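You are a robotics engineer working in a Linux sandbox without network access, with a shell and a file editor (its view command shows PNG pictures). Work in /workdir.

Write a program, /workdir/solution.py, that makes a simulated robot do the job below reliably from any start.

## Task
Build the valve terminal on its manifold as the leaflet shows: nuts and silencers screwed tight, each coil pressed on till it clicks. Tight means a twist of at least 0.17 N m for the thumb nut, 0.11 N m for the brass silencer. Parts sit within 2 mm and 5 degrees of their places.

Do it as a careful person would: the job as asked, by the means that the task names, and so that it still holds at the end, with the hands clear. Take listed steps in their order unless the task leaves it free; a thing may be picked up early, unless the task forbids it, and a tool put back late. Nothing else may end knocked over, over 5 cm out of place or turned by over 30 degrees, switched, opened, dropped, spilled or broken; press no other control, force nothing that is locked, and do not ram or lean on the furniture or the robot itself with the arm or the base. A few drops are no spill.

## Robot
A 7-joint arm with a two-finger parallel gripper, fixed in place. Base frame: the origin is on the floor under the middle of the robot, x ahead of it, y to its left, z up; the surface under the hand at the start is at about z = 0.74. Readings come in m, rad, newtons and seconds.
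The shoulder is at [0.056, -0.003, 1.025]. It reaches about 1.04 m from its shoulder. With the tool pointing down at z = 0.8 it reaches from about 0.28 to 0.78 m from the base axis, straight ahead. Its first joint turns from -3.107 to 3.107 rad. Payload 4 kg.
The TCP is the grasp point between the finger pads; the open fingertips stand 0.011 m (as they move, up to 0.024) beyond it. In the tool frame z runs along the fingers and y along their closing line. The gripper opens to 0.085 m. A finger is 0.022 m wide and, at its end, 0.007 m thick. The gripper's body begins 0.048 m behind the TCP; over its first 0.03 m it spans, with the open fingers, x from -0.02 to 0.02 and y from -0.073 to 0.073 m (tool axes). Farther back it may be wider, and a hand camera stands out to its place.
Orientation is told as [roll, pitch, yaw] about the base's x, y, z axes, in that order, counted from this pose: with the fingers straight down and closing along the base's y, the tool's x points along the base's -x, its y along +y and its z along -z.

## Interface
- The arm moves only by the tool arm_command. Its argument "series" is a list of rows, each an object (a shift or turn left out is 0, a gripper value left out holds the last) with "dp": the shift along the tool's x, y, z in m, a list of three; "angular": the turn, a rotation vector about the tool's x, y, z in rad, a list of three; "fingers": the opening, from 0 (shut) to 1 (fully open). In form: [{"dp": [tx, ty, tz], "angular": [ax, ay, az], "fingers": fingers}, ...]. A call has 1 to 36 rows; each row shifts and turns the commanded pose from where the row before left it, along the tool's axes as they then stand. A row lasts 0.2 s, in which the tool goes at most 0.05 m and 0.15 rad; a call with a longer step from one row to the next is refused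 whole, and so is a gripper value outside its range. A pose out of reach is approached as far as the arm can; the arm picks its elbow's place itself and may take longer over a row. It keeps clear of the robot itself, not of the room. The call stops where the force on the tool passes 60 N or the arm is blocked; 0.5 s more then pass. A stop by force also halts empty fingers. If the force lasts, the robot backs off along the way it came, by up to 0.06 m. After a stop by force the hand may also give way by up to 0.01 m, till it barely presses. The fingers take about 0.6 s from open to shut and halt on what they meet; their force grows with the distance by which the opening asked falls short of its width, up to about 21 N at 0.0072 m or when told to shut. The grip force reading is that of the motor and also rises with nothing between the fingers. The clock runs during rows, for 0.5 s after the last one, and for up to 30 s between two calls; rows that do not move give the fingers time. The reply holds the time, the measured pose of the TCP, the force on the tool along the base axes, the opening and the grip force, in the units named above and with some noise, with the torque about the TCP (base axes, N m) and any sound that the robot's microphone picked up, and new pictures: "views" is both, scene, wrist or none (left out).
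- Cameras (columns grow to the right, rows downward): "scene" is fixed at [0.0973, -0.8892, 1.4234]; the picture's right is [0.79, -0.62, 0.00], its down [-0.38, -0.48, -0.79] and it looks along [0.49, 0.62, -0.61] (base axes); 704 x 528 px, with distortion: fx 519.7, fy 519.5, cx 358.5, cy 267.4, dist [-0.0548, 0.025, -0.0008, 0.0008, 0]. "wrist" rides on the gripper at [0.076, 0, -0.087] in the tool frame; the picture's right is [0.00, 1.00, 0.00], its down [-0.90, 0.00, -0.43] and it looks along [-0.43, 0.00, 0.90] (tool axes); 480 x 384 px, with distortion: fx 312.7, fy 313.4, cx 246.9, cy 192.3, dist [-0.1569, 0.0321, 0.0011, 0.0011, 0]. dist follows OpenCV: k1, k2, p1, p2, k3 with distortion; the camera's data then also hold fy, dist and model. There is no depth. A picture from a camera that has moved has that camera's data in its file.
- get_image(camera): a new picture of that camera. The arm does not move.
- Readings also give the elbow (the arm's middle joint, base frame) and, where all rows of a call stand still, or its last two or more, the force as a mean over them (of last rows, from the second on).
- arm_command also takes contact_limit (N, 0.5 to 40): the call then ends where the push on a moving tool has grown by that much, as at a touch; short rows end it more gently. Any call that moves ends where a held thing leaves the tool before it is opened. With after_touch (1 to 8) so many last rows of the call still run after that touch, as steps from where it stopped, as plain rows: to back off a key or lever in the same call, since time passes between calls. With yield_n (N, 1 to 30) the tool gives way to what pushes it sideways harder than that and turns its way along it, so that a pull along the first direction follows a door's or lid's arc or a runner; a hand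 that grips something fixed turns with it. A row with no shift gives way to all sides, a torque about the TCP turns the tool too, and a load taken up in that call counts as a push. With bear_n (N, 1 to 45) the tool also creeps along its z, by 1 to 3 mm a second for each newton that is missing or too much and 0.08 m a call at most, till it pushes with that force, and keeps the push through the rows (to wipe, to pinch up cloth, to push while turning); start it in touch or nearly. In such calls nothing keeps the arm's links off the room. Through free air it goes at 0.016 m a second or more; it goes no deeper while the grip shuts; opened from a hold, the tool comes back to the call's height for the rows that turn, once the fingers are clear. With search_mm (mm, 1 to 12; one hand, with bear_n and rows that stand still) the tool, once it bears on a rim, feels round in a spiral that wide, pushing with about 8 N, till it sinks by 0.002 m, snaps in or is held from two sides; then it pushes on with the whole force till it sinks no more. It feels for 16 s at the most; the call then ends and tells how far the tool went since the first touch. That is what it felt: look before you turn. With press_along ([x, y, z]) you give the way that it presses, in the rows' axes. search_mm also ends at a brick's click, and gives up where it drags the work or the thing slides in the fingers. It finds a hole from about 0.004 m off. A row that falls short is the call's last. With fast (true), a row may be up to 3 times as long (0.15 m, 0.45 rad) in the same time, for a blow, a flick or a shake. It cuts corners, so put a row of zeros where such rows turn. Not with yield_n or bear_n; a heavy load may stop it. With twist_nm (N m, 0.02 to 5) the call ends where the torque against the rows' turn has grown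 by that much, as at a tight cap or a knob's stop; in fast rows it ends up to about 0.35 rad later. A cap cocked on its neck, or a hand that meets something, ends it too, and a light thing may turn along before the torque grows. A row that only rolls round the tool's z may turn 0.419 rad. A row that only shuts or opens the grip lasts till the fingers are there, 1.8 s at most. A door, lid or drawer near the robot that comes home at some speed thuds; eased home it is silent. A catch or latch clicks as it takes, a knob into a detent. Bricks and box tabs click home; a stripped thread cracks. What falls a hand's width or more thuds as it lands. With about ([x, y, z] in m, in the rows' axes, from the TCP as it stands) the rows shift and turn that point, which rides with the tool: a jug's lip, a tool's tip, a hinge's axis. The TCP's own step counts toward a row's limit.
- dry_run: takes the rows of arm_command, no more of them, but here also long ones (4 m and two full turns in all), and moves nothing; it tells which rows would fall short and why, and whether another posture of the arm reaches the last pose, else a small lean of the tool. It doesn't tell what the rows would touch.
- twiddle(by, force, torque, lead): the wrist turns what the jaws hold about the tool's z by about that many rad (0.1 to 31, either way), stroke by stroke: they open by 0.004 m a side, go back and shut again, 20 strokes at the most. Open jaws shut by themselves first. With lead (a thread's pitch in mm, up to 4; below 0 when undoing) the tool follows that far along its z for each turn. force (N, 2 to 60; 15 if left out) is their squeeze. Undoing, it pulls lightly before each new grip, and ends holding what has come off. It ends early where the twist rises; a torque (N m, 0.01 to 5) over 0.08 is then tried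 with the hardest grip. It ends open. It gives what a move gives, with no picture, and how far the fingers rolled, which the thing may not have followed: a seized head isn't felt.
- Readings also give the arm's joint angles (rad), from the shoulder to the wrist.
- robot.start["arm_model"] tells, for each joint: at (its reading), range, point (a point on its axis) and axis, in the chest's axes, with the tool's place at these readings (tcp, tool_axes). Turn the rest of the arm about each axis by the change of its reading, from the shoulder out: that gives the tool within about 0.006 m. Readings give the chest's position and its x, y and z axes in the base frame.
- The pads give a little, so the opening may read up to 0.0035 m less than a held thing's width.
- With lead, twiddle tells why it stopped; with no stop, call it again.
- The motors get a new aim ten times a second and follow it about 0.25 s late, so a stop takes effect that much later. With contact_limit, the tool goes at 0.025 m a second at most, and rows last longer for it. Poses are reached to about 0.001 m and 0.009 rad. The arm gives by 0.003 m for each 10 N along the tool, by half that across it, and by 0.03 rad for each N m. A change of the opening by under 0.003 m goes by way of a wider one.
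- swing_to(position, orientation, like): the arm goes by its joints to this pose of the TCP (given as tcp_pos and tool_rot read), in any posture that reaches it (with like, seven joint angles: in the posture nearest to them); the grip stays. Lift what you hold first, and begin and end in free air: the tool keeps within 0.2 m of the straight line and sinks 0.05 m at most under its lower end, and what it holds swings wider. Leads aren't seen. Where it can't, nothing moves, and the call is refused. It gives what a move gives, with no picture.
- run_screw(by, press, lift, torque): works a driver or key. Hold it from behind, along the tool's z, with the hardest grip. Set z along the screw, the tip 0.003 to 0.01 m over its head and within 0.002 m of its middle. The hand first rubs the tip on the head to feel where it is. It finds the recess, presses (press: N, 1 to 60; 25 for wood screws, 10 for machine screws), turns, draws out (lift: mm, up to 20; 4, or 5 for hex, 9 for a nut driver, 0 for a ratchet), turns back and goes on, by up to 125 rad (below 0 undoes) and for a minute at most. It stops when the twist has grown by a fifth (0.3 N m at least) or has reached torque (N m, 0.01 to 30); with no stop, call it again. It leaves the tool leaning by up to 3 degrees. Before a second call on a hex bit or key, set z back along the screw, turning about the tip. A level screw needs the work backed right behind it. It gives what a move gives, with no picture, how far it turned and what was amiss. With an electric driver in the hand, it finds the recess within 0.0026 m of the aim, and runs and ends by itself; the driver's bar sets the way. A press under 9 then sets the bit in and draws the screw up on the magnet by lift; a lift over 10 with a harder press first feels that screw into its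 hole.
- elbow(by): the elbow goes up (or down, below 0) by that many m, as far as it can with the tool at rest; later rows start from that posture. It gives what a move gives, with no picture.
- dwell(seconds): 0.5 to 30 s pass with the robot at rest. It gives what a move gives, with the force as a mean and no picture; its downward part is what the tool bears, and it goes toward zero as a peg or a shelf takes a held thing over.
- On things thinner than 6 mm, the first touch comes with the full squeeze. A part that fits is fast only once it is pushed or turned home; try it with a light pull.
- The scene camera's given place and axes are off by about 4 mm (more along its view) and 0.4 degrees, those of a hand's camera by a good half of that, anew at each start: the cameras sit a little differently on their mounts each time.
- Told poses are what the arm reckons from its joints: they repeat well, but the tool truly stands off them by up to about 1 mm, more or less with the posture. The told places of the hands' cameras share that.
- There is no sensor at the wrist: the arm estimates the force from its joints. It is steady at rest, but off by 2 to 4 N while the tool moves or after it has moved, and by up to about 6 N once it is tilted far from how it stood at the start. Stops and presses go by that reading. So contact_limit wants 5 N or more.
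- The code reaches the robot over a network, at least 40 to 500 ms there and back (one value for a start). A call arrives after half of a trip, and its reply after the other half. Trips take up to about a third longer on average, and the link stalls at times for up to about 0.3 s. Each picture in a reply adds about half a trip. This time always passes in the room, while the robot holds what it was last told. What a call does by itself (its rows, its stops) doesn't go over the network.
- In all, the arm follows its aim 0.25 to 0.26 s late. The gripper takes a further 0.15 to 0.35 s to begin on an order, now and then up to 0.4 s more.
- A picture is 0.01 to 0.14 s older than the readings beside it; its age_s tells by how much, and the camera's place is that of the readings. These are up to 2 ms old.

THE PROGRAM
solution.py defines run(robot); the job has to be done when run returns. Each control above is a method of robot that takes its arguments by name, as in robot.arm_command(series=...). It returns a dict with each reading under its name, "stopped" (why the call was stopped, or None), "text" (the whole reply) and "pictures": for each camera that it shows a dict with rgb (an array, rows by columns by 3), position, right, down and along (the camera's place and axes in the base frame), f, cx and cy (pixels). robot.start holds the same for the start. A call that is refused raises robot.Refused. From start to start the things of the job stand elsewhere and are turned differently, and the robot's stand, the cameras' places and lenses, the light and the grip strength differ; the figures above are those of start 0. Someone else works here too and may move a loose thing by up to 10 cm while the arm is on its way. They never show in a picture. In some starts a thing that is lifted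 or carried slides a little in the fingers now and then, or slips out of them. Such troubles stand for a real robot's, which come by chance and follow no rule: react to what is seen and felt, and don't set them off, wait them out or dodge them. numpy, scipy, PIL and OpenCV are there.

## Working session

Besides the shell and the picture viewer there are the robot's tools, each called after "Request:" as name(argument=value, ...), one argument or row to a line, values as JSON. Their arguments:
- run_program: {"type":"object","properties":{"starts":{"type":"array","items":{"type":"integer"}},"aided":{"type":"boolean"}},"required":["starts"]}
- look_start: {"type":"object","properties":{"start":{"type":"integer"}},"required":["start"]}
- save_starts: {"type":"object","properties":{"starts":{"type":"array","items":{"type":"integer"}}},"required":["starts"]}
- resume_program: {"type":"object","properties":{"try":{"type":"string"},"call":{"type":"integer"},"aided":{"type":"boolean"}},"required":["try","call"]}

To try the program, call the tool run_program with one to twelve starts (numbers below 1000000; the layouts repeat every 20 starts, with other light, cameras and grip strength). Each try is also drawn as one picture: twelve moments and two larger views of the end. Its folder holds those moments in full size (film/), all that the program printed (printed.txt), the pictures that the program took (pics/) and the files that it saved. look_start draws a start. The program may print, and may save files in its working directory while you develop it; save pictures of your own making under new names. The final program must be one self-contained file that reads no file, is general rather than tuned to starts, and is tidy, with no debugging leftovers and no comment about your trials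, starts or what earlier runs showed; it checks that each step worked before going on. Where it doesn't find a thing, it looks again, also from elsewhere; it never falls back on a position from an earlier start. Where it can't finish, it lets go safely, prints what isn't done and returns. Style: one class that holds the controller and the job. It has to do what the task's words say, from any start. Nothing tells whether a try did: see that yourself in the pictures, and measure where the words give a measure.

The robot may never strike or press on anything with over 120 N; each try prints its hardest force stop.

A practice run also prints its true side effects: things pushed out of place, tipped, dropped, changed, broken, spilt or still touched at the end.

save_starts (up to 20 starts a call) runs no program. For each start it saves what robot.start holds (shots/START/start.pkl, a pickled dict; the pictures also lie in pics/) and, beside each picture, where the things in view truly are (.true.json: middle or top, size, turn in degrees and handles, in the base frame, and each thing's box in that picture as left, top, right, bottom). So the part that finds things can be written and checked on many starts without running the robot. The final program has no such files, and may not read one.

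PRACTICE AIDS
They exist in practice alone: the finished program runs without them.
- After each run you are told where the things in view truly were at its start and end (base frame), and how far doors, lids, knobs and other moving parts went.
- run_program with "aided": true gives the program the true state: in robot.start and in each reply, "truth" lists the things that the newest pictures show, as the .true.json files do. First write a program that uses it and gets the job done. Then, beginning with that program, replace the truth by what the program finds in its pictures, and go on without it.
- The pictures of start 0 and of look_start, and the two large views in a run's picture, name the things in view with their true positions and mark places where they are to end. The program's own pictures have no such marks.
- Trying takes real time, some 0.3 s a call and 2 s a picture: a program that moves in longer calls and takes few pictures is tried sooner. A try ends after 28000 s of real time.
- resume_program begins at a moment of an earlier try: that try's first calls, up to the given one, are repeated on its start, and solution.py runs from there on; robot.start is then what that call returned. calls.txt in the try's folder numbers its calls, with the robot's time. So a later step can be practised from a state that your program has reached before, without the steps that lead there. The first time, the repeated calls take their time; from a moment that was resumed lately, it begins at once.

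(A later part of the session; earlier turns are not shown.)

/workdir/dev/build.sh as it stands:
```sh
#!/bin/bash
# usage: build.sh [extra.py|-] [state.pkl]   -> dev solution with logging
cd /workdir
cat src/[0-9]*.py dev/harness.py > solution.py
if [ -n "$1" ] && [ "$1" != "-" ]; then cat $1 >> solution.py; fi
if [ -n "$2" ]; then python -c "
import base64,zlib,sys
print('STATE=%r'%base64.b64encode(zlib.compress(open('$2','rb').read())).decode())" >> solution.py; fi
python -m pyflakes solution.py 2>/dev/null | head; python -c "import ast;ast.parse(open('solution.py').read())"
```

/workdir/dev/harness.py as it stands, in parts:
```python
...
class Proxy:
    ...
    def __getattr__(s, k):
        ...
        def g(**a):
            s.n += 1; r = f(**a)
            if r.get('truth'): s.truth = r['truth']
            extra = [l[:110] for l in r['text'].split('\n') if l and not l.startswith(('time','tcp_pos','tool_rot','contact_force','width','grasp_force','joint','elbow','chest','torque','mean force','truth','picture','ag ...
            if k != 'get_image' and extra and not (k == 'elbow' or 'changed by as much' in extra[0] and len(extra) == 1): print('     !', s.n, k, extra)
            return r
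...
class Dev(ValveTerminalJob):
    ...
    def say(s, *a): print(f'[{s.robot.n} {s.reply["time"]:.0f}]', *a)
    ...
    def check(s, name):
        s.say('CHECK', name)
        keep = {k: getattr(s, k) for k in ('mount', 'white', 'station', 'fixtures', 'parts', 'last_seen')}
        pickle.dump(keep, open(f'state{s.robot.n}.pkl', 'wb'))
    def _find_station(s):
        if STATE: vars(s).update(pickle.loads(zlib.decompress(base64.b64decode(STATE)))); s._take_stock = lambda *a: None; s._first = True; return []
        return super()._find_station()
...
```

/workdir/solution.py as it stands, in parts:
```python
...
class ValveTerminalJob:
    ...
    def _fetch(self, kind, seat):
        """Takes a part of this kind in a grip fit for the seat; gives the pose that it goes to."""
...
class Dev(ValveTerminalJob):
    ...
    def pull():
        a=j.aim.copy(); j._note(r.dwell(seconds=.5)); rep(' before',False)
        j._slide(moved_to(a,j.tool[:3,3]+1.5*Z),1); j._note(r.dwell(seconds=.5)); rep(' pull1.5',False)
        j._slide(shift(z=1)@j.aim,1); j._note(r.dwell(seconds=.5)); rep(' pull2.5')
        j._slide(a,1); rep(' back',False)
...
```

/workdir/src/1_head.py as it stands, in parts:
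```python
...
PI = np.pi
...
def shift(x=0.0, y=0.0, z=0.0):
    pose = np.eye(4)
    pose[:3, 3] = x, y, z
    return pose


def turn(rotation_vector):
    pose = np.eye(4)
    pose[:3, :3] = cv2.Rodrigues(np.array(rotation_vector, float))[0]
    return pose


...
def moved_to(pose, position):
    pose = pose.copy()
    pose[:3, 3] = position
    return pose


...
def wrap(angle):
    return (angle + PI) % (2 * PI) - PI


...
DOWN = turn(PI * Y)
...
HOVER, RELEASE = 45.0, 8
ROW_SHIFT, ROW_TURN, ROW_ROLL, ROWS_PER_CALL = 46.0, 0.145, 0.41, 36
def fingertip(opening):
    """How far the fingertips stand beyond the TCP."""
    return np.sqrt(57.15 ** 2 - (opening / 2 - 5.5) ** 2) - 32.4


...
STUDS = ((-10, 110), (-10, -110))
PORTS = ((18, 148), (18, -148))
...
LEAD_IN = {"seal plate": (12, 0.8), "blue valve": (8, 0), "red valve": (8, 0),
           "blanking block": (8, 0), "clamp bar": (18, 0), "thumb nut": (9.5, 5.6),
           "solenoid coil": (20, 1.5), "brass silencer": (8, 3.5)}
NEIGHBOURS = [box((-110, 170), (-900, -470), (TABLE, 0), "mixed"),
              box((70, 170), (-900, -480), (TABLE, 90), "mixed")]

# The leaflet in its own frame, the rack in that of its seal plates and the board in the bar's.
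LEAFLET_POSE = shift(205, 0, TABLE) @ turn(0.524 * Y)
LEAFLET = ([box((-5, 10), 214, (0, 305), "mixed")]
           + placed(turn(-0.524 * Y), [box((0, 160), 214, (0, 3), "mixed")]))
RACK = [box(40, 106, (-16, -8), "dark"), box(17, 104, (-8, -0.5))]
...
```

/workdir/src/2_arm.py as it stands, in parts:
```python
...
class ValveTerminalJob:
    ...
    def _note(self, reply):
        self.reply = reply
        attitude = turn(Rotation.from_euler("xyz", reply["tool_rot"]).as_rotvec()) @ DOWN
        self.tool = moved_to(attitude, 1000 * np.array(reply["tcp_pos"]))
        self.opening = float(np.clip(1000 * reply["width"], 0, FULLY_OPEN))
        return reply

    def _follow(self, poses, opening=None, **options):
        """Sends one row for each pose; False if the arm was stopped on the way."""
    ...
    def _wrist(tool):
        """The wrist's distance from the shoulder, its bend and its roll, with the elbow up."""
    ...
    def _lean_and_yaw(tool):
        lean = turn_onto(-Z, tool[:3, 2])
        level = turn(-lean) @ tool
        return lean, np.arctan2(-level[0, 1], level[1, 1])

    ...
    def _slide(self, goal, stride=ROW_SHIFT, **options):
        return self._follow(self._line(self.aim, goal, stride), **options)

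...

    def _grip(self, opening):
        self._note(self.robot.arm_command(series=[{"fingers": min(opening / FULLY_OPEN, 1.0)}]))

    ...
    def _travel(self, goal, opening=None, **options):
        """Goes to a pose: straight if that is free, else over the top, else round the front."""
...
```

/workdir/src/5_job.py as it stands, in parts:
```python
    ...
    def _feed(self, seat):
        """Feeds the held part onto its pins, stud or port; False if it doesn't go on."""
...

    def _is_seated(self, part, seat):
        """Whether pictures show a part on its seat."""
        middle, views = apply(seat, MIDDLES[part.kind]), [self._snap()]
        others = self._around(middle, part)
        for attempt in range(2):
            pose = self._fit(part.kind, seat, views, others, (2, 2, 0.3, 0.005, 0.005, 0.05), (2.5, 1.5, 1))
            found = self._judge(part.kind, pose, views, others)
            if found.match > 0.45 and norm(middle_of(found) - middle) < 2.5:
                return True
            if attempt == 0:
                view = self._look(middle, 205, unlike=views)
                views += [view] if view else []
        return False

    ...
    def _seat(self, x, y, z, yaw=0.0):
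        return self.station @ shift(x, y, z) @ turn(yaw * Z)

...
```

```bash
cd /workdir && cut -c1-190 runs/014_start0/printed.txt | sed 's/ j3 [-0-9.]*//; s/ F \[/ F[/' | head -210
```

```text
[3 380] plan thumb nut [ 497. -553.  757.] tilt 0.0 m0.84 final c0.8 w24/42 a[ 0.  0. 10.] p0
[10 390] pick True true[ 0.9  0.2 28.6] t0 w23.6 [-0.   0.   0.1]
[13 393]   hand 0.72[-0.3  0.   0. ] 0.73[-0.7  0.6  0. ] true[ 0.2  0.2 -0.1] t0
[17 398]   lower 0.2 xy [-0.4  0.3] [-1.7, -0.1, 4.9] False
[18 398] fed True j7 0.215 yaw 150.2 Tz -0.05 F[-1.7, -0.1, 4.9] w23.6 g20.4 [-0.3  0.1 37.3] [(0.826, -69.0, 0)]
[19 399]  before j7 0.215 yaw 150.2 Tz -0.04 F[-1.8, -0.1, 5.3] w23.6 g21.1 [-0.3  0.1 37.4] 
[21 402]  pull1.5 j7 0.213 yaw 150.2 Tz -0.05 F[-0.5, 0.2, 0.1] w23.6 g21.1 [-0.4  0.2 38.6] 
[24 405]  pull2.5 j7 0.213 yaw 150.2 Tz -0.07 F[-0.6, 0.1, -0.1] w23.6 g20.7 [-0.6  0.2 39.3] [(0.829, -69.0, 0)]
[25 406]  back j7 0.199 yaw 149.7 Tz -0.01 F[-2.2, 0.2, 5.7] w23.6 g20.9 [ 0.  -0.1 37.1] 
[27 409] first 2.63 j7 -1.922 yaw -0.5 Tz 0.04 F[-0.7, 0.3, 4.9] w23.6 g21.0 [ 0.1  0.5 36.6] [(0.826, 138.0, 0)]
[28 411]  before j7 -1.922 yaw -0.5 Tz 0.03 F[-0.6, 0.2, 5.4] w23.6 g20.7 [ 0.1  0.5 36.6] 
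[30 413]  pull1.5 j7 -1.922 yaw -0.5 Tz 0.03 F[0.6, -0.7, -2.6] w23.2 g20.5 [ 0.2  0.5 36.6] 
[33 415]  pull2.5 j7 -1.922 yaw -0.5 Tz 0.04 F[0.5, -0.2, -5.6] w23.2 g20.6 [ 0.2  0.5 36.6] [(0.826, 137.0, 0)]
[34 417]  back j7 -1.923 yaw -0.5 Tz 0.02 F[-0.5, 0.7, 2.9] w23.2 g20.7 [ 0.2  0.5 36.6] 
[40 430] stroke True 4.69 g6.1 j7 -1.716 yaw 14.0 Tz -0.1 F[-2.1, 0.4, 1.4] w23.2 g4.9 [ 0.   0.3 28.5] [(0.825, -119.0, 0)]
[46 442] stroke True 4.69 g3.8 j7 -1.756 yaw 14.0 Tz -0.07 F[-1.5, 0.4, 0.6] w23.2 g4.1 [ 0.   0.5 28. ] [(0.825, -28.0, 0)]
[52 454] stroke True 4.69 g4.4 j7 -1.721 yaw 14.0 Tz -0.08 F[-1.8, -0.1, 0.7] w23.6 g6.2 [-0.1  0.5 28. ] [(0.824, 67.0, 0)]
[58 467] stroke True 4.69 g6.0 j7 -1.772 yaw 14.1 Tz -0.05 F[-1.1, 0.9, 2.1] w23.6 g5.9 [-0.2  0.2 28.2] [(0.823, 168.0, 0)]
[64 479] stroke True 4.69 g6.0 j7 -1.716 yaw 14.0 Tz -0.02 F[-2.1, 0.6, 1.0] w23.2 g5.1 [-0.2  0.2 28.3] [(0.822, -89.0, 0)]
[70 491] stroke True 4.69 g4.1 j7 -1.775 yaw 13.5 Tz -0.14 F[-2.8, 0.1, 2.5] w23.2 g4.7 [-0.1  0.2 28. ] [(0.822, 1.0, 0)]
[72 494] CHECK A
[76 502] plan thumb nut [ 755. -572.  749.] tilt 0.0 m0.90 final None
[76 502] plan thumb nut [ 755. -572.  749.] tilt 0.0 m0.90 stage c3.7 w24/42 a[ 6.  0. 15.] p45
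     ! 84 arm_command ['stopped in row 1: the held thing left the tool; the commanded pose is now the measured one']
[84 516] LOST [ 747. -567.  799.] 0.0
[84 516] pick False true[ 0.6  1.4 -1.3] t0 w0.0 False
[84 516] SEARCH thumb nut
[90 524] plan thumb nut [ 755. -571.  749.] tilt 0.0 m0.92 final None
[90 524] plan thumb nut [ 755. -571.  749.] tilt 0.0 m0.92 stage c3.5 w24/42 a[ 6.  0. 15.] p45
[97 539] pick True true[-0.1  2.4 26.8] t0 w23.2 [ 1.   0.  -0.3]
[101 550]   hand 0.61[0.2 0.  0. ] 0.61[-0.1  0.4 -0. ] true[-0.8  0.8 -0.3] t1
[105 555]   lower -0.3 xy [ 0.7 -0.1] [-1.0, 0.0, 1.3] True
[111 562] plan thumb nut [411.  70. 749.] tilt 0.0 m0.81 final c0.5 w24/42 a[ 0.  0. 10.] p0
[118 573] pick True true[-1.5  0.8 27.6] t0 w23.2 [-0.2  0.  -0.7]
[121 576]   hand 0.73[0.1 0.1 0. ] 0.74[-0.9  1.4 -0. ] true[-0.5  0.5 -0.7] t0
[125 580]   lower 0.6 xy [0.2 0.1] [-2.8, 0.1, 6.3] False
[126 580] fed True j7 -0.152 yaw 165.0 Tz 0.06 F[-2.8, 0.1, 6.3] w23.2 g21.1 [ 0.1  0.1 37. ] [(0.827, -31.0, 0)]
[127 582]  before j7 -0.15 yaw 165.0 Tz 0.09 F[-2.7, 0.0, 6.1] w23.2 g19.8 [ 0.1  0.1 37. ] 
[129 585]  pull1.5 j7 -0.152 yaw 165.0 Tz 0.01 F[-0.8, 0.2, 0.2] w23.2 g20.9 [ 0.2 -0.  37.5] 
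[132 588]  pull2.5 j7 -0.15 yaw 165.0 Tz -0.04 F[-1.2, -0.7, 0.1] w23.2 g20.9 [ 0.   0.2 39.7] [(0.829, -31.0, 0)]
[133 590]  back j7 -0.169 yaw 164.9 Tz -0.02 F[-2.5, 0.0, 7.1] w23.2 g20.6 [ 0.3  0.4 36.9] 
[135 593] first 2.50 j7 -1.916 yaw 22.0 Tz 0.02 F[-4.4, 0.8, 6.6] w23.2 g20.8 [-0.4  0.3 36.7] [(0.827, -174.0, 0)]
[136 594]  before j7 -1.918 yaw 22.0 Tz -0.01 F[-4.5, 0.9, 6.4] w23.2 g20.7 [-0.4  0.3 36.7] 
[138 597]  pull1.5 j7 -1.92 yaw 22.0 Tz 0.01 F[-0.9, -1.8, -3.6] w23.2 g20.7 [-0.3  0.3 36.8] 
[141 599]  pull2.5 j7 -1.922 yaw 22.0 Tz 0.02 F[-0.1, -1.9, -5.7] w23.2 g20.9 [-0.3  0.4 36.8] [(0.827, -174.0, 0)]
[142 601]  back j7 -1.918 yaw 22.0 Tz -0.06 F[-3.4, 1.6, 6.2] w23.2 g20.7 [-0.3  0.3 36.8] 
[148 614] stroke True 5.30 g4.6 j7 -1.829 yaw 18.8 Tz 0.02 F[-3.5, 0.4, 2.1] w23.2 g4.6 [ 0.   0.6 29.1] [(0.826, -115.0, 0)]
[154 627] stroke True 5.30 g4.2 j7 -1.868 yaw 18.6 Tz 0.02 F[-2.0, -1.6, 2.1] w23.2 g4.2 [-0.5  0.4 28.6] [(0.825, -53.0, 0)]
[160 640] stroke True 5.30 g4.3 j7 -1.826 yaw 18.7 Tz -0.01 F[-1.6, -0.3, 1.2] w23.6 g4.1 [-0.4  0.6 28.8] [(0.824, 9.0, 0)]
[166 653] stroke True 5.30 g3.5 j7 -1.899 yaw 18.7 Tz -0.08 F[-3.8, 1.1, 2.1] w23.6 g5.8 [-1. -0. 28.] [(0.823, 71.0, 0)]
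[172 666] stroke True 5.30 g4.0 j7 -1.843 yaw 18.6 Tz -0.14 F[-3.8, -0.8, 0.8] w23.2 g5.5 [-0.1  0.6 28.8] [(0.822, 125.0, 0)]
[178 679] stroke True 5.30 g4.4 j7 -1.895 yaw 18.8 Tz -0.18 F[-1.2, -0.1, 1.0] w23.6 g4.5 [-0.3  0.2 27.8] [(0.822, -172.0, 0)]
[184 692] stroke True 5.30 g4.3 j7 -1.906 yaw 18.8 Tz 0.03 F[-2.9, 0.2, -0.1] w23.6 g6.2 [-0.4  0.6 27.2] [(0.821, -112.0, 0)]
[186 695] CHECK B
[194 712] stroke True 5.50 g6.1 j7 -2.126 yaw -9.1 Tz -0.05 F[-2.1, 0.3, -0.1] w23.6 g5.2 [ 1.1  0.3 28. ] [(0.821, 99.0, 0)]
[200 726] stroke True 5.50 g6.8 j7 -2.124 yaw -9.3 Tz -0.07 F[-1.9, 0.8, 0.4] w23.6 g6.0 [-0.2  0.5 27.6] [(0.821, 58.0, 0)]
[207 735] open 0.013
[211 740] shut -0.043
[215 743] step 0.02 mean -0.005 j7 0.365 yaw -161.0 Tz -0.05 F[0.1, -0.8, 0.9] w23.6 g20.8 [ 0.6 -0.  28.5] [(0.821, 58.0, 0)]
[219 746] step 0.02 mean -0.01 j7 0.351 yaw -162.0 Tz -0.01 F[-0.8, -0.1, -0.1] w23.6 g20.5 [ 0.6 -0.1 28.5] [(0.821, 58.0, 0)]
[223 749] step 0.03 mean -0.035 j7 0.316 yaw -163.8 Tz -0.03 F[-0.1, 0.1, 0.1] w23.6 g20.9 [ 0.7  0.1 28.4] [(0.821, 58.0, 0)]
[227 753] step 0.05 mean -0.03 j7 0.272 yaw -166.7 Tz -0.04 F[-1.2, -0.3, 0.7] w23.2 g20.4 [ 0.5 -0.1 28.4] [(0.821, 56.0, 0)]
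[231 756] step 0.1 mean -0.005 j7 0.187 yaw -172.4 Tz 0.02 F[-0.7, -0.2, 1.4] w23.2 g21.3 [ 0.4 -0.1 28.4] [(0.821, 51.0, 0)]
[235 759] step 0.1 mean -0.045 j7 0.098 yaw -178.3 Tz -0.06 F[0.9, -0.2, -0.3] w23.2 g20.4 [ 0.4 -0.2 28.7] [(0.821, 45.0, 0)]
[239 762] step 0.2 mean -0.035 j7 -0.087 yaw 170.5 Tz -0.03 F[-1.2, 0.9, -0.4] w23.2 g20.9 [ 0.4 -0.3 28.6] [(0.821, 34.0, 0)]
[243 766] step 0.2 mean 0.03 j7 -0.258 yaw 159.1 Tz -0.04 F[-0.3, -1.2, 0.1] w23.2 g20.8 [ 0.4 -0.4 28.6] [(0.821, 23.0, 0)]
[247 769] step 0.4 mean -0.14 j7 -0.513 yaw 135.9 Tz -0.15 F[-1.0, 0.0, 0.1] w23.2 g20.5 [ 0.2 -0.5 28.5] [(0.821, 2.0, 0)]
[251 773] open -0.15
[252 773] after j7 -0.511 yaw 135.9 Tz -0.17 F[-0.4, 0.3, -0.4] w30.4 g0.0 [ 0.1 -0.3 29.4] [(0.821, 2.0, 0)]
     ! 256 twiddle ['fingers rolled: 6.004', 'strokes: 3']
[257 806] twiddle j7 -2.375 yaw 7.7 Tz -0.04 F[-0.3, 0.9, 0.2] w36.0 g0.0 [ 2.3  1.4 29.1] [(0.821, -112.0, 0)]
[264 816] open -0.19
[268 820] shut -0.14
[272 823] step 0.02 mean -0.095 j7 0.164 yaw -138.9 Tz -0.12 F[-0.8, 0.5, -0.4] w24.0 g21.0 [-0.1 -0.1 29.2] [(0.821, -112.0, 0)]
[276 826] step 0.02 mean -0.075 j7 0.143 yaw -140.4 Tz -0.12 F[-0.3, 0.9, 0.7] w24.0 g20.7 [-0.2 -0.2 29.2] [(0.821, -112.0, 0)]
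[280 830] step 0.03 mean -0.025 j7 0.12 yaw -141.8 Tz -0.01 F[-0.7, 0.7, 0.1] w24.0 g20.7 [-0.2 -0.2 29.2] [(0.821, -112.0, 0)]
[284 833] step 0.05 mean -0.155 j7 0.073 yaw -144.9 Tz -0.19 F[0.8, 2.0, -0.1] w24.0 g20.6 [ 0.  -0.1 29.2] [(0.821, -112.0, 0)]
[288 836] step 0.1 mean -0.295 j7 -0.031 yaw -150.8 Tz -0.29 F[-1.9, -1.4, 0.3] w23.6 g21.0 [-0.4 -0.1 29. ] [(0.821, -112.0, 0)]
[292 839] step 0.1 mean -0.205 j7 -0.113 yaw -156.5 Tz -0.23 F[0.9, 0.0, 0.1] w23.2 g20.7 [ 0.2  0.2 29.2] [(0.821, -112.0, 0)]
[296 843] step 0.2 mean -0.055 j7 -0.278 yaw -167.7 Tz -0.06 F[-2.3, -0.1, 0.0] w24.0 g21.1 [-0.3 -0.1 29. ] [(0.821, -112.0, 0)]
[300 849] open -0.053
[301 849] after j7 -0.278 yaw -167.7 Tz -0.07 F[0.4, 0.2, -0.1] w30.0 g0.1 [-0.3  0.3 29.4] [(0.821, -112.0, 0)]
[311 864] open -0.187
[315 868] shut -0.16
[319 871] step 0.02 mean -0.08 j7 0.258 yaw -161.2 Tz -0.1 F[0.9, -0.9, 0.2] w23.2 g20.5 [ 0.4  0.2 29.6] [(0.821, 2.0, 0)]
[323 875] step 0.03 mean -0.06 j7 0.234 yaw -162.7 Tz -0.07 F[-1.1, -1.2, 0.7] w23.2 g21.1 [ 0.2  0.1 29.6] [(0.821, 2.0, 0)]
[327 878] step 0.05 mean -0.035 j7 0.188 yaw -165.7 Tz -0.04 F[0.2, -1.6, -0.3] w23.2 g20.8 [ 0.4  0.1 29.6] [(0.821, 0.0, 0)]
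[331 883] open -0.14
[332 883] after j7 0.188 yaw -165.7 Tz -0.15 F[-0.4, -1.1, -0.4] w30.4 g0.1 [ 0.4  0.2 29.6] [(0.821, 0.0, 0)]
[335 885] seated True 0.85 true[-0.3  0.6 -0.4] t0
[335 885] True
[335 885] CHECK nuts
[339 892] plan brass silencer [ 332. -401.  761.] tilt 0.0 m0.94 final c0.0 w20/38 a[-0.  0. 28.] p0
[346 903] pick True true[ 0.3  1.5 28.6] t0 w19.6 [0.9 0.  0.3]
[350 910]   hand 0.68[-0.5 -0.2  0.7] 0.68[-0.3 -0.4  0.7] 
[353 914]   lower 1.1 xy [-0.5  0.4] [-0.4, -0.4, 1.0] True
[355 916] fed True j7 0.258 yaw -165.2 Tz -0.01 F[-2.5, 0.8, 1.1] w19.6 g20.3 [-0.5  0.  54.2] []
[356 917]  before j7 0.258 yaw -165.2 Tz -0.01 F[-2.4, 0.9, 1.4] w19.6 g20.5 [-0.5  0.  54.2] 
[358 919]  pull1.5 j7 0.258 yaw -165.2 Tz 0.0 F[-2.2, 0.9, -0.9] w19.6 g20.8 [-0.5  0.  54.2] 
[361 922]  pull2.5 j7 0.257 yaw -165.2 Tz -0.06 F[-1.1, 0.1, 0.3] w19.6 g21.1 [-0.6 -0.1 55.8] []
[362 924]  back j7 0.257 yaw -165.2 Tz -0.03 F[-1.0, -0.1, -0.1] w19.6 g20.7 [-0.4  0.1 54.7] 
[364 927] first 2.94 j7 -1.834 yaw 26.4 Tz 0.07 F[1.9, 3.4, -2.2] w19.6 g20.8 [ 0.8  1.  54. ] [(0.791, -75.0, 0)]
[365 928]  before j7 -1.834 yaw 26.5 Tz 0.07 F[1.8, 3.6, -1.6] w19.6 g21.0 [ 0.8  1.  54. ] 
[367 930]  pull1.5 j7 -1.838 yaw 26.6 Tz 0.07 F[-1.3, 3.1, -4.9] w19.6 g20.9 [ 0.9  1.  54. ] 
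[370 932]  pull2.5 j7 -1.838 yaw 26.7 Tz 0.08 F[-1.3, 3.3, -7.4] w19.6 g20.9 [ 0.9  1.  54. ] [(0.791, -74.0, 0)]
[371 934]  back j7 -1.833 yaw 26.7 Tz 0.02 F[0.7, 4.8, -2.3] w19.6 g20.7 [ 0.8  1.  54. ] 
[377 947] stroke True 4.94 g4.9 j7 -1.759 yaw 33.4 Tz 0.01 F[-4.3, 2.0, 1.1] w19.6 g5.4 [-0.3  0.5 54. ] [(0.79, 4.0, 0)]
[383 959] stroke True 4.94 g6.4 j7 -1.726 yaw 33.5 Tz -0.11 F[-2.6, -0.3, 0.6] w19.6 g6.1 [-0.2  0.7 53.6] [(0.789, 94.0, 0)]
[389 972] stroke True 4.94 g5.7 j7 -1.819 yaw 33.9 Tz -0.07 F[-2.7, 0.5, 0.9] w19.6 g5.7 [-0.2  0.1 53.1] [(0.788, -176.0, 0)]
[395 984] stroke True 4.94 g5.5 j7 -1.726 yaw 33.7 Tz -0.07 F[-2.3, 1.2, 2.8] w19.6 g5.4 [-0.5  0.3 53.7] [(0.788, 92.0, 0)]
[401 996] stroke True 4.94 g5.5 j7 -1.773 yaw 33.3 Tz -0.02 F[-1.7, 0.2, 1.2] w19.6 g5.9 [-0.4  0.3 53.5] [(0.788, 88.0, 0)]
[408 1006] open -0.033
[412 1010] shut -0.043
[416 1013] step 0.02 mean 0.07 j7 0.215 yaw -134.0 Tz 0.05 F[0.4, 0.2, 1.9] w20.0 g20.7 [ 0.2  0.2 54.6] [(0.788, 88.0, 0)]
[420 1016] step 0.02 mean 0.08 j7 0.199 yaw -135.0 Tz 0.09 F[0.7, 0.4, -0.5] w20.0 g20.9 [ 0.2  0.2 54.6] [(0.788, 88.0, 0)]
[424 1020] step 0.03 mean 0.1 j7 0.169 yaw -137.0 Tz 0.09 F[0.4, 1.0, 0.0] w20.0 g20.5 [ 0.3  0.3 54.6] [(0.788, 88.0, 0)]
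[428 1023] step 0.05 mean 0.135 j7 0.131 yaw -139.6 Tz 0.15 F[-1.3, -0.3, 0.5] w20.0 g21.3 [-0.   0.  54.6] []
[432 1026] step 0.1 mean 0.085 j7 0.042 yaw -145.6 Tz 0.08 F[1.1, 1.0, 0.5] w19.6 g21.4 [ 0.3  0.2 54.6] []
[436 1029] step 0.1 mean 0.025 j7 -0.044 yaw -151.3 Tz 0.02 F[-1.8, -0.9, 1.1] w19.6 g21.0 [-0.1  0.  54.5] []
[440 1032] step 0.2 mean -0.04 j7 -0.225 yaw -162.8 Tz -0.03 F[1.2, 0.1, 0.9] w20.0 g20.4 [ 0.4 -0.1 54.4] []
[444 1036] step 0.2 mean -0.025 j7 -0.394 yaw -174.1 Tz -0.03 F[-0.3, 0.3, -0.1] w19.6 g20.4 [-0.  -0.2 54.4] []
[448 1039] step 0.4 mean -0.045 j7 -0.627 yaw 163.0 Tz -0.05 F[-1.3, 1.0, 0.1] w19.6 g20.4 [-0.2  0.  53.9] [(0.788, 83.0, 0)]
[452 1043] open -0.113
[453 1043] after j7 -0.627 yaw 163.0 Tz -0.11 F[-0.4, -0.2, 0.2] w25.6 g0.0 [-0.2  0.  54. ] [(0.788, 83.0, 0)]
[456 1046] seated True 0.79 
[456 1046] True
[459 1051] plan brass silencer [ 661. -556.  769.] tilt 0.0 m0.94 final None
[459 1051] plan brass silencer [ 661. -556.  769.] tilt 0.0 m0.94 stage c1.2 w20/38 a[-0.  0. 28.] p30
[466 1064] pick True true[-0.   0.6 27.6] t1 w19.6 [-0.2  0.   0.4]
[470 1075]   hand 0.47[-1.6 -0.3 -0. ] 0.52[-0.4 -1.7  0.1] true[-0.9  0.7 -1.3] t1
[474 1080]   lower 1.0 xy [ 0.1 -0. ] [-0.2, -0.7, 1.2] True
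[480 1088] plan brass silencer [410.  71. 761.] tilt 0.0 m0.95 final c0.0 w20/38 a[-0.  0. 28.] p0
[487 1097] pick True true[ 0.1  0.4 28.6] t1 w20.0 [0.  0.  0.5]
[490 1102]   hand 0.73[-0.4 -0.2  0.6] 0.72[-1.4  1.3  4.5] 
[492 1105]   lower 1.4 xy [-0.  -0.1] [-3.3, 2.1, 6.6] False
[493 1105] fed True j7 0.15 yaw 149.6 Tz -0.07 F[-3.3, 2.1, 6.6] w20.0 g20.4 [ 0.3 -0.4 54.7] []
[494 1107]  before j7 0.15 yaw 149.6 Tz -0.07 F[-3.3, 2.2, 6.4] w20.0 g21.3 [ 0.3 -0.4 54.7] 
[496 1110]  pull1.5 j7 0.148 yaw 149.7 Tz -0.07 F[-1.1, 1.3, -0.2] w20.0 g20.6 [ 0.5 -0.2 56.4] 
[499 1112]  pull2.5 j7 0.148 yaw 149.7 Tz -0.05 F[-0.6, 1.4, -0.2] w20.0 g21.0 [ 0.3 -0.1 57.2] []
[500 1114]  back j7 0.157 yaw 150.2 Tz -0.04 F[-2.1, 1.2, 5.3] w20.0 g20.7 [ 1.  -0.4 54.7] 
[502 1117] first 2.65 j7 -2.1 yaw -2.0 Tz -0.08 F[-4.0, 3.4, 6.7] w19.6 g21.3 [-0.1  0.1 53.9] [(0.791, -174.0, 0)]
[503 1118]  before j7 -2.1 yaw -2.1 Tz -0.11 F[-3.8, 3.5, 7.0] w19.6 g20.3 [-0.1  0.1 53.9] 
[505 1121]  pull1.5 j7 -2.1 yaw -2.1 Tz -0.13 F[-0.3, 0.7, -5.3] w19.6 g21.0 [-0.1  0.2 54. ] 
[508 1123]  pull2.5 j7 -2.1 yaw -2.1 Tz -0.14 F[-0.6, 0.6, -8.9] w19.6 g20.5 [-0.1  0.2 54. ] [(0.791, -174.0, 0)]
[509 1125]  back j7 -2.101 yaw -2.1 Tz -0.15 F[-5.2, 3.8, 3.4] w19.6 g20.5 [-0.1  0.2 54. ] 
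[515 1138] stroke True 4.36 g5.2 j7 -1.653 yaw 22.0 Tz -0.04 F[-1.9, 0.5, 0.4] w19.6 g5.1 [-0.1  0.1 54.4] [(0.79, -54.0, 0)]
[521 1150] stroke True 4.36 g5.5 j7 -1.681 yaw 21.7 Tz 0.07 F[-1.6, 0.1, -0.4] w19.6 g6.0 [-0.2  0.2 54. ] [(0.789, 59.0, 0)]
[527 1162] stroke True 4.36 g6.0 j7 -1.676 yaw 21.8 Tz -0.15 F[-2.0, -0.2, 1.5] w19.6 g6.3 [-0.1  0.2 53.8] [(0.788, 172.0, 0)]
[533 1174] stroke True 4.36 g5.3 j7 -1.674 yaw 21.9 Tz -0.15 F[1.1, 1.1, 2.6] w20.0 g6.9 [ 0.3  0.5 53.7] [(0.788, -23.0, 0)]
     ! 537 twiddle ['fingers rolled: 6.004', 'strokes: 4']
[538 1216] twiddle j7 -0.787 yaw 100.0 Tz 0.01 F[-1.2, -1.0, 0.7] w29.6 g0.0 [-0.7 -0.6 53.4] [(0.788, -37.0, 0)]
[545 1225] open -0.12
[549 1229] shut -0.107
[553 1232] step 0.02 mean 0.045 j7 0.478 yaw -163.0 Tz 0.06 F[-1.1, 0.7, -0.3] w19.6 g20.9 [-0.1 -0.1 54.1] [(0.788, -37.0, 0)]
[557 1235] step 0.02 mean 0.065 j7 0.464 yaw -163.9 Tz 0.07 F[-1.6, 0.6, -0.1] w19.6 g20.9 [-0.2 -0.2 54.1] [(0.788, -37.0, 0)]
[561 1238] step 0.03 mean 0.115 j7 0.435 yaw -165.9 Tz 0.12 F[-0.8, 0.4, 0.0] w20.0 g20.4 [-0.1 -0.1 54.1] [(0.788, -37.0, 0)]
[565 1242] step 0.05 mean 0.09 j7 0.389 yaw -168.7 Tz 0.08 F[-0.7, 0.2, 0.1] w20.0 g20.9 [-0.1 -0.2 54.1] [(0.788, -37.0, 0)]
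[569 1246] open -0.027
[570 1246] after j7 0.389 yaw -168.7 Tz -0.02 F[-0.9, 0.1, 0.2] w25.6 g0.1 [-0.1 -0.2 54.1] [(0.788, -37.0, 0)]
[573 1249] seated True 0.79 
[573 1249] True
[573 1249] CHECK done
[573 1249] END
                                                                                                                                                                                              
```

```bash
cd /workdir && grep -n "twiddle" runs/008_start0/solution.py | cut -c1-200
python - <<'EOF'
def sub(f,a,b):
    s=open(f).read(); assert s.count(a)==1,(f,a,s.count(a)); open(f,'w').write(s.replace(a,b))
sub('src/1_head.py','''"solenoid coil": (20, 1.5), "brass silencer": (8, 3.5)}
''','''"solenoid coil": (20, 1.5), "brass silencer": (8, 3.5)}

# For each threaded part: its width, how high over its foot the fingertips turn it, and the
# twist (N m) that it has to bear.
THREADS = {"thumb nut": Record(width=24, tips=5, twist=0.17),
           "brass silencer": Record(width=20, tips=30, twist=0.11)}
PITCH, STROKE = 1.0, 5.6
''')
sub('src/2_arm.py','''    def _grip(self, opening):''','''    def _roll(self, angle, pitch=0.0, stride=ROW_ROLL, **options):
        """Turns the tool about its z, and follows a thread of this pitch."""
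        count = int(abs(angle) / stride) + 1
        return self._follow([self.aim @ turn(a * Z) @ shift(z=pitch * a / (2 * PI))
                             for a in np.linspace(0, angle, count + 1)[1:]], **options)

    def _grip(self, opening):''')
sub('src/5_job.py','''    def _is_seated(self''','''    def _holds_fast(self):
        """Whether the held part resists a light pull."""
        rest = self.tool.copy()
        self._slide(moved_to(self.aim, rest[:3, 3] + 2.5 * Z), 1.0)
        fast = self.tool[2, 3] - rest[2, 3] < 0.8 and self.reply["contact_force"][2] < -2.5
        self._slide(moved_to(self.aim, rest[:3, 3]), 1.0)
        return fast

    def _regrip(self, kind, seat, stroke):
        """Opens, winds the wrist back for a stroke and takes a threaded part again."""
        thread = THREADS[kind]
        self._grip(thread.width + 6)
        self._roll(self._wrist(self.aim)[2] - stroke / 2)
        upright = turn(self._lean_and_yaw(self.aim)[1] * Z) @ DOWN
        self._slide(moved_to(upright, seat[:3, 3] + (thread.tips + fingertip(thread.width)) * Z))
        self._grip(0)
        return abs(self.opening - thread.width) < 3

    def _screw_on(self, seat, short=0.0):
        """Starts the held part on its thread and runs it down to `short` over its seat."""
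        kind, start = self.held.kind, self.tool[2, 3]
        for _ in range(3):
            self._roll(self._wrist(self.aim)[2] + STROKE / 2, PITCH)
            if self._holds_fast():
                break
            if not self._regrip(kind, seat, STROKE):
                return False
        else:
            return False
        angle = 2 * PI * (LEAD_IN[kind][1] - short - start + self.tool[2, 3]) / PITCH
        strokes = int(angle / STROKE) + 1
        return all(self._regrip(kind, seat, angle / strokes) and self._roll(angle / strokes, PITCH)
                   for _ in range(strokes))

    def _is_seated(self''')
EOF
cat > dev/x4.py <<'EOF'

def main(j):
    j._find_station(); r=j.robot; j.quiet=1
    KIND=['thumb nut']; AX=[None]
    def rep(tag,pic=True):
        if pic: r.get_image(camera='wrist')
        t=[(t['centre'][2],t['yaw']) for t in r.truth if t['name']==KIND[0] and norm(np.array(t['centre'][:2])*1000-j.tool[:2,3])<20]
        j.say(tag,'yaw',round(np.degrees(j._lean_and_yaw(j.tool)[1]),1),'Tz',j.reply['torque'][2],'F',j.reply['contact_force'],f'w{j.opening:.1f}',t if pic else '')
    def goto(seat):
        th=THREADS[KIND[0]]; AX[0]=seat
        j._travel(moved_to(turn(np.arctan2(seat[1,3],seat[0,3])*Z+PI*Z)@DOWN,seat[:3,3]+(th.tips+68)*Z),th.width+6); j._slide(moved_to(j.aim,seat[:3,3]+(th.tips+fingertip(th.width))*Z),4,contact_limit=8)
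    def up(): j._grip(j.opening+6); j._slide(j.aim@shift(z=-HOVER),12)
    def place(kind,seat,short):
        KIND[0]=kind; AX[0]=seat
        goal=j._fetch(kind,seat); ok=j._feed(goal); rep('fed %s'%ok); ok=j._screw_on(seat,short); rep('screwed %s'%ok)
        p=j.held; j.held=None; p.pose=goal; p.built=True; return p
    def probe(thr,angle=.6,stride=.05,shut=True,pic=True):
        j._regrip(KIND[0],AX[0],1.0+np.random.rand()*2)
        if not shut: j._grip(j.opening+6)
        t0=j.reply['torque'][2]; y=j._lean_and_yaw(j.tool)[1]
        ok=j._roll(angle,0,stride,twist_nm=thr); rep(f'probe {thr} {stride} shut={shut} T0 {t0} {"free" if ok else "STOP"} after {wrap(y-j._lean_and_yaw(j.tool)[1]):.2f}',pic)
    def slip(angle,stride):
        j._regrip(KIND[0],AX[0],angle); j._roll(angle,0,stride); rep(f'slip {angle} {stride}')
    def twid(t,by=2):
        j._regrip(KIND[0],AX[0],1); j._note(r.twiddle(by=by,force=60,torque=t,lead=1)); j.aim=j.tool.copy(); rep('twiddle %s'%t)
    A=j._seat(*STUDS[1],38); B=j._seat(*STUDS[0],38)
    pa=place('thumb nut',A,.45); up()
    pb=place('thumb nut',B,.3)
    for k in range(3): probe(.15,2,.1)
    slip(2,.1); slip(3,.4); slip(3,.1); up(); goto(A)
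    for k in range(4): probe(.15,2,.1)
    slip(2,.1); slip(3,.4); slip(3,.1)
    for thr in (.15,.18,.21,.24,.28,.33): probe(thr,pic=False); probe(thr,stride=.15)
    for thr in (.08,.08,.11,.11,.11): probe(thr,shut=False,pic=False)
    twid(.17); twid(.2); twid(.23); up(); goto(B); probe(.18); slip(3,.1); up(); j.check('nuts')
    S=j._seat(*PORTS[0],-8); p=place('brass silencer',S,.8)
    for k in range(3): probe(.11,2,.1)
    slip(2,.1); slip(3,.4); slip(3,.1)
    for thr in (.12,.15,.18,.21,.24): probe(thr,pic=False); probe(thr,stride=.15)
    twid(.11); twid(.14); up(); j.check('done')
EOF
sed -i "s/'changed by as much' in extra\[0\] and len(extra) == 1/('changed by as much' in extra[0] or 'torque grew' in extra[0]) and len(extra) == 1/" dev/harness.py
dev/build.sh dev/x4.py runs/011_start0/state267.pkl
```

```text
58:        a.take(robot.twiddle(by=12.56,force=20,torque=0.25,lead=1.0)); a.sync(); a.say('twiddle'); print(a.last['tool_rot'],a.last['joint angles'][6]); tr(a,'nut')
81:        a.take(robot.twiddle(by=12.56,force=20,torque=0.16,lead=1.0)); a.sync(); a.say('twiddle'); print(a.last['tool_rot'],a.last['joint angles'][6]); tr(a,'silencer')
```

Request:
resume_program(
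  try="011_start0",
  call=267,
  aided=true,
)

```text
start 0: the program ran to its end; ended at 1285 s after 517 calls; force stops 0; side effects: none; picture: runs/015_start0/film.png
truly, at the start (base frame, m): seal plate middle [0.679, -0.097, 0.758], turned -90.0 degrees; seal plate middle [0.679, -0.14, 0.758], turned -90.0 degrees; seal plate middle [0.679, -0.183, 0.758], turned -90.0 degrees; seal plate middle [0.679, -0.226, 0.758], turned -90.0 degrees; seal plate middle [0.679, -0.269, 0.758], turned -90.0 degrees; blue valve middle [0.383, -0.09, 0.763], turned 145.0 degrees; red valve middle [0.398, 0.128, 0.763], turned -47.0 degrees; blanking block middle [0.447, 0.034, 0.757], turned 105.0 degrees; blue valve middle [0.767, 0.162, 0.763], turned 152.0 degrees; red valve middle [0.493, 0.113, 0.771], turned 125.0 degrees; clamp bar middle [0.595, -0.412, 0.762], turned 0.0 degrees; thumb nut middle [0.754, -0.572, 0.749], turned 130.0 degrees; thumb nut middle [0.497, -0.553, 0.757], turned -93.0 degrees; solenoid coil middle [0.786, -0.407, 0.753], turned 131.0 degrees; solenoid coil middle [0.644, -0.337, 0.753], turned -137.0 degrees; solenoid coil middle [0.33, -0.326, 0.753], turned 37.0 degrees
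truly, at the end (base frame, m): seal plate middle [0.56, -0.114, 0.776], turned -90.0 degrees; seal plate middle [0.56, -0.152, 0.776], turned -90.0 degrees; seal plate middle [0.56, -0.19, 0.776], turned -90.0 degrees; seal plate middle [0.56, -0.228, 0.776], turned -90.0 degrees; seal plate middle [0.561, -0.266, 0.776], turned -90.0 degrees; blue valve middle [0.56, -0.114, 0.801], turned -90.0 degrees; red valve middle [0.56, -0.266, 0.801], turned -90.0 degrees; blanking block middle [0.56, -0.19, 0.791], turned 90.0 degrees; blue valve middle [0.56, -0.228, 0.801], turned -90.0 degrees; red valve middle [0.56, -0.152, 0.801], turned -89.0 degrees; clamp bar middle [0.55, -0.19, 0.808], turned -90.0 degrees; thumb nut middle [0.55, -0.08, 0.821], turned -177.0 degrees; thumb nut middle [0.55, -0.3, 0.821], turned -54.0 degrees; solenoid coil middle [0.786, -0.407, 0.753], turned 131.0 degrees; solenoid coil middle [0.644, -0.337, 0.753], turned -137.0 degrees; solenoid coil middle [0.33, -0.326, 0.753], turned 37.0 degrees
 -0.03 F [-0.9, 0.0, 0.5] w20.0 []
[486 1229] probe 0.21 0.05 shut=True T0 -0.01 free after 0.59 yaw -139.4 Tz 0.11 F [-1.2, 0.4, -0.4] w20.0 
[492 1236] probe 0.21 0.15 shut=True T0 0.14 free after 0.59 yaw -138.3 Tz 0.05 F [-0.8, -0.4, 1.4] w20.0 []
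[497 1243] probe 0.24 0.05 shut=True T0 0.05 free after 0.60 yaw -140.1 Tz -0.02 F [-0.3, -0.1, -0.1] w20.0 
[503 1249] probe 0.24 0.15 shut=True T0 -0.14 free after 0.60 yaw -143.9 Tz 0.01 F [-1.2, -0.5, 0.9] w20.0 []
     ! 508 twiddle ['fingers rolled: 0.017', 'strokes: 2', 'stopped: the twist at the wrist rose to the torque asked for']
[509 1265] twiddle 0.11 yaw -158.3 Tz -0.18 F [-2.0, 0.8, -0.3] w29.6 []
     ! 514 twiddle ['fingers rolled: 0.035', 'strokes: 2', 'stopped: the twist at the wrist rose to the torque asked for']
[515 1282] twiddle 0.14 yaw -158.7 Tz -0.05 F [-0.7, 0.1, 0.2] w29.6 []
[517 1285] CHECK done
[517 1285] END
```

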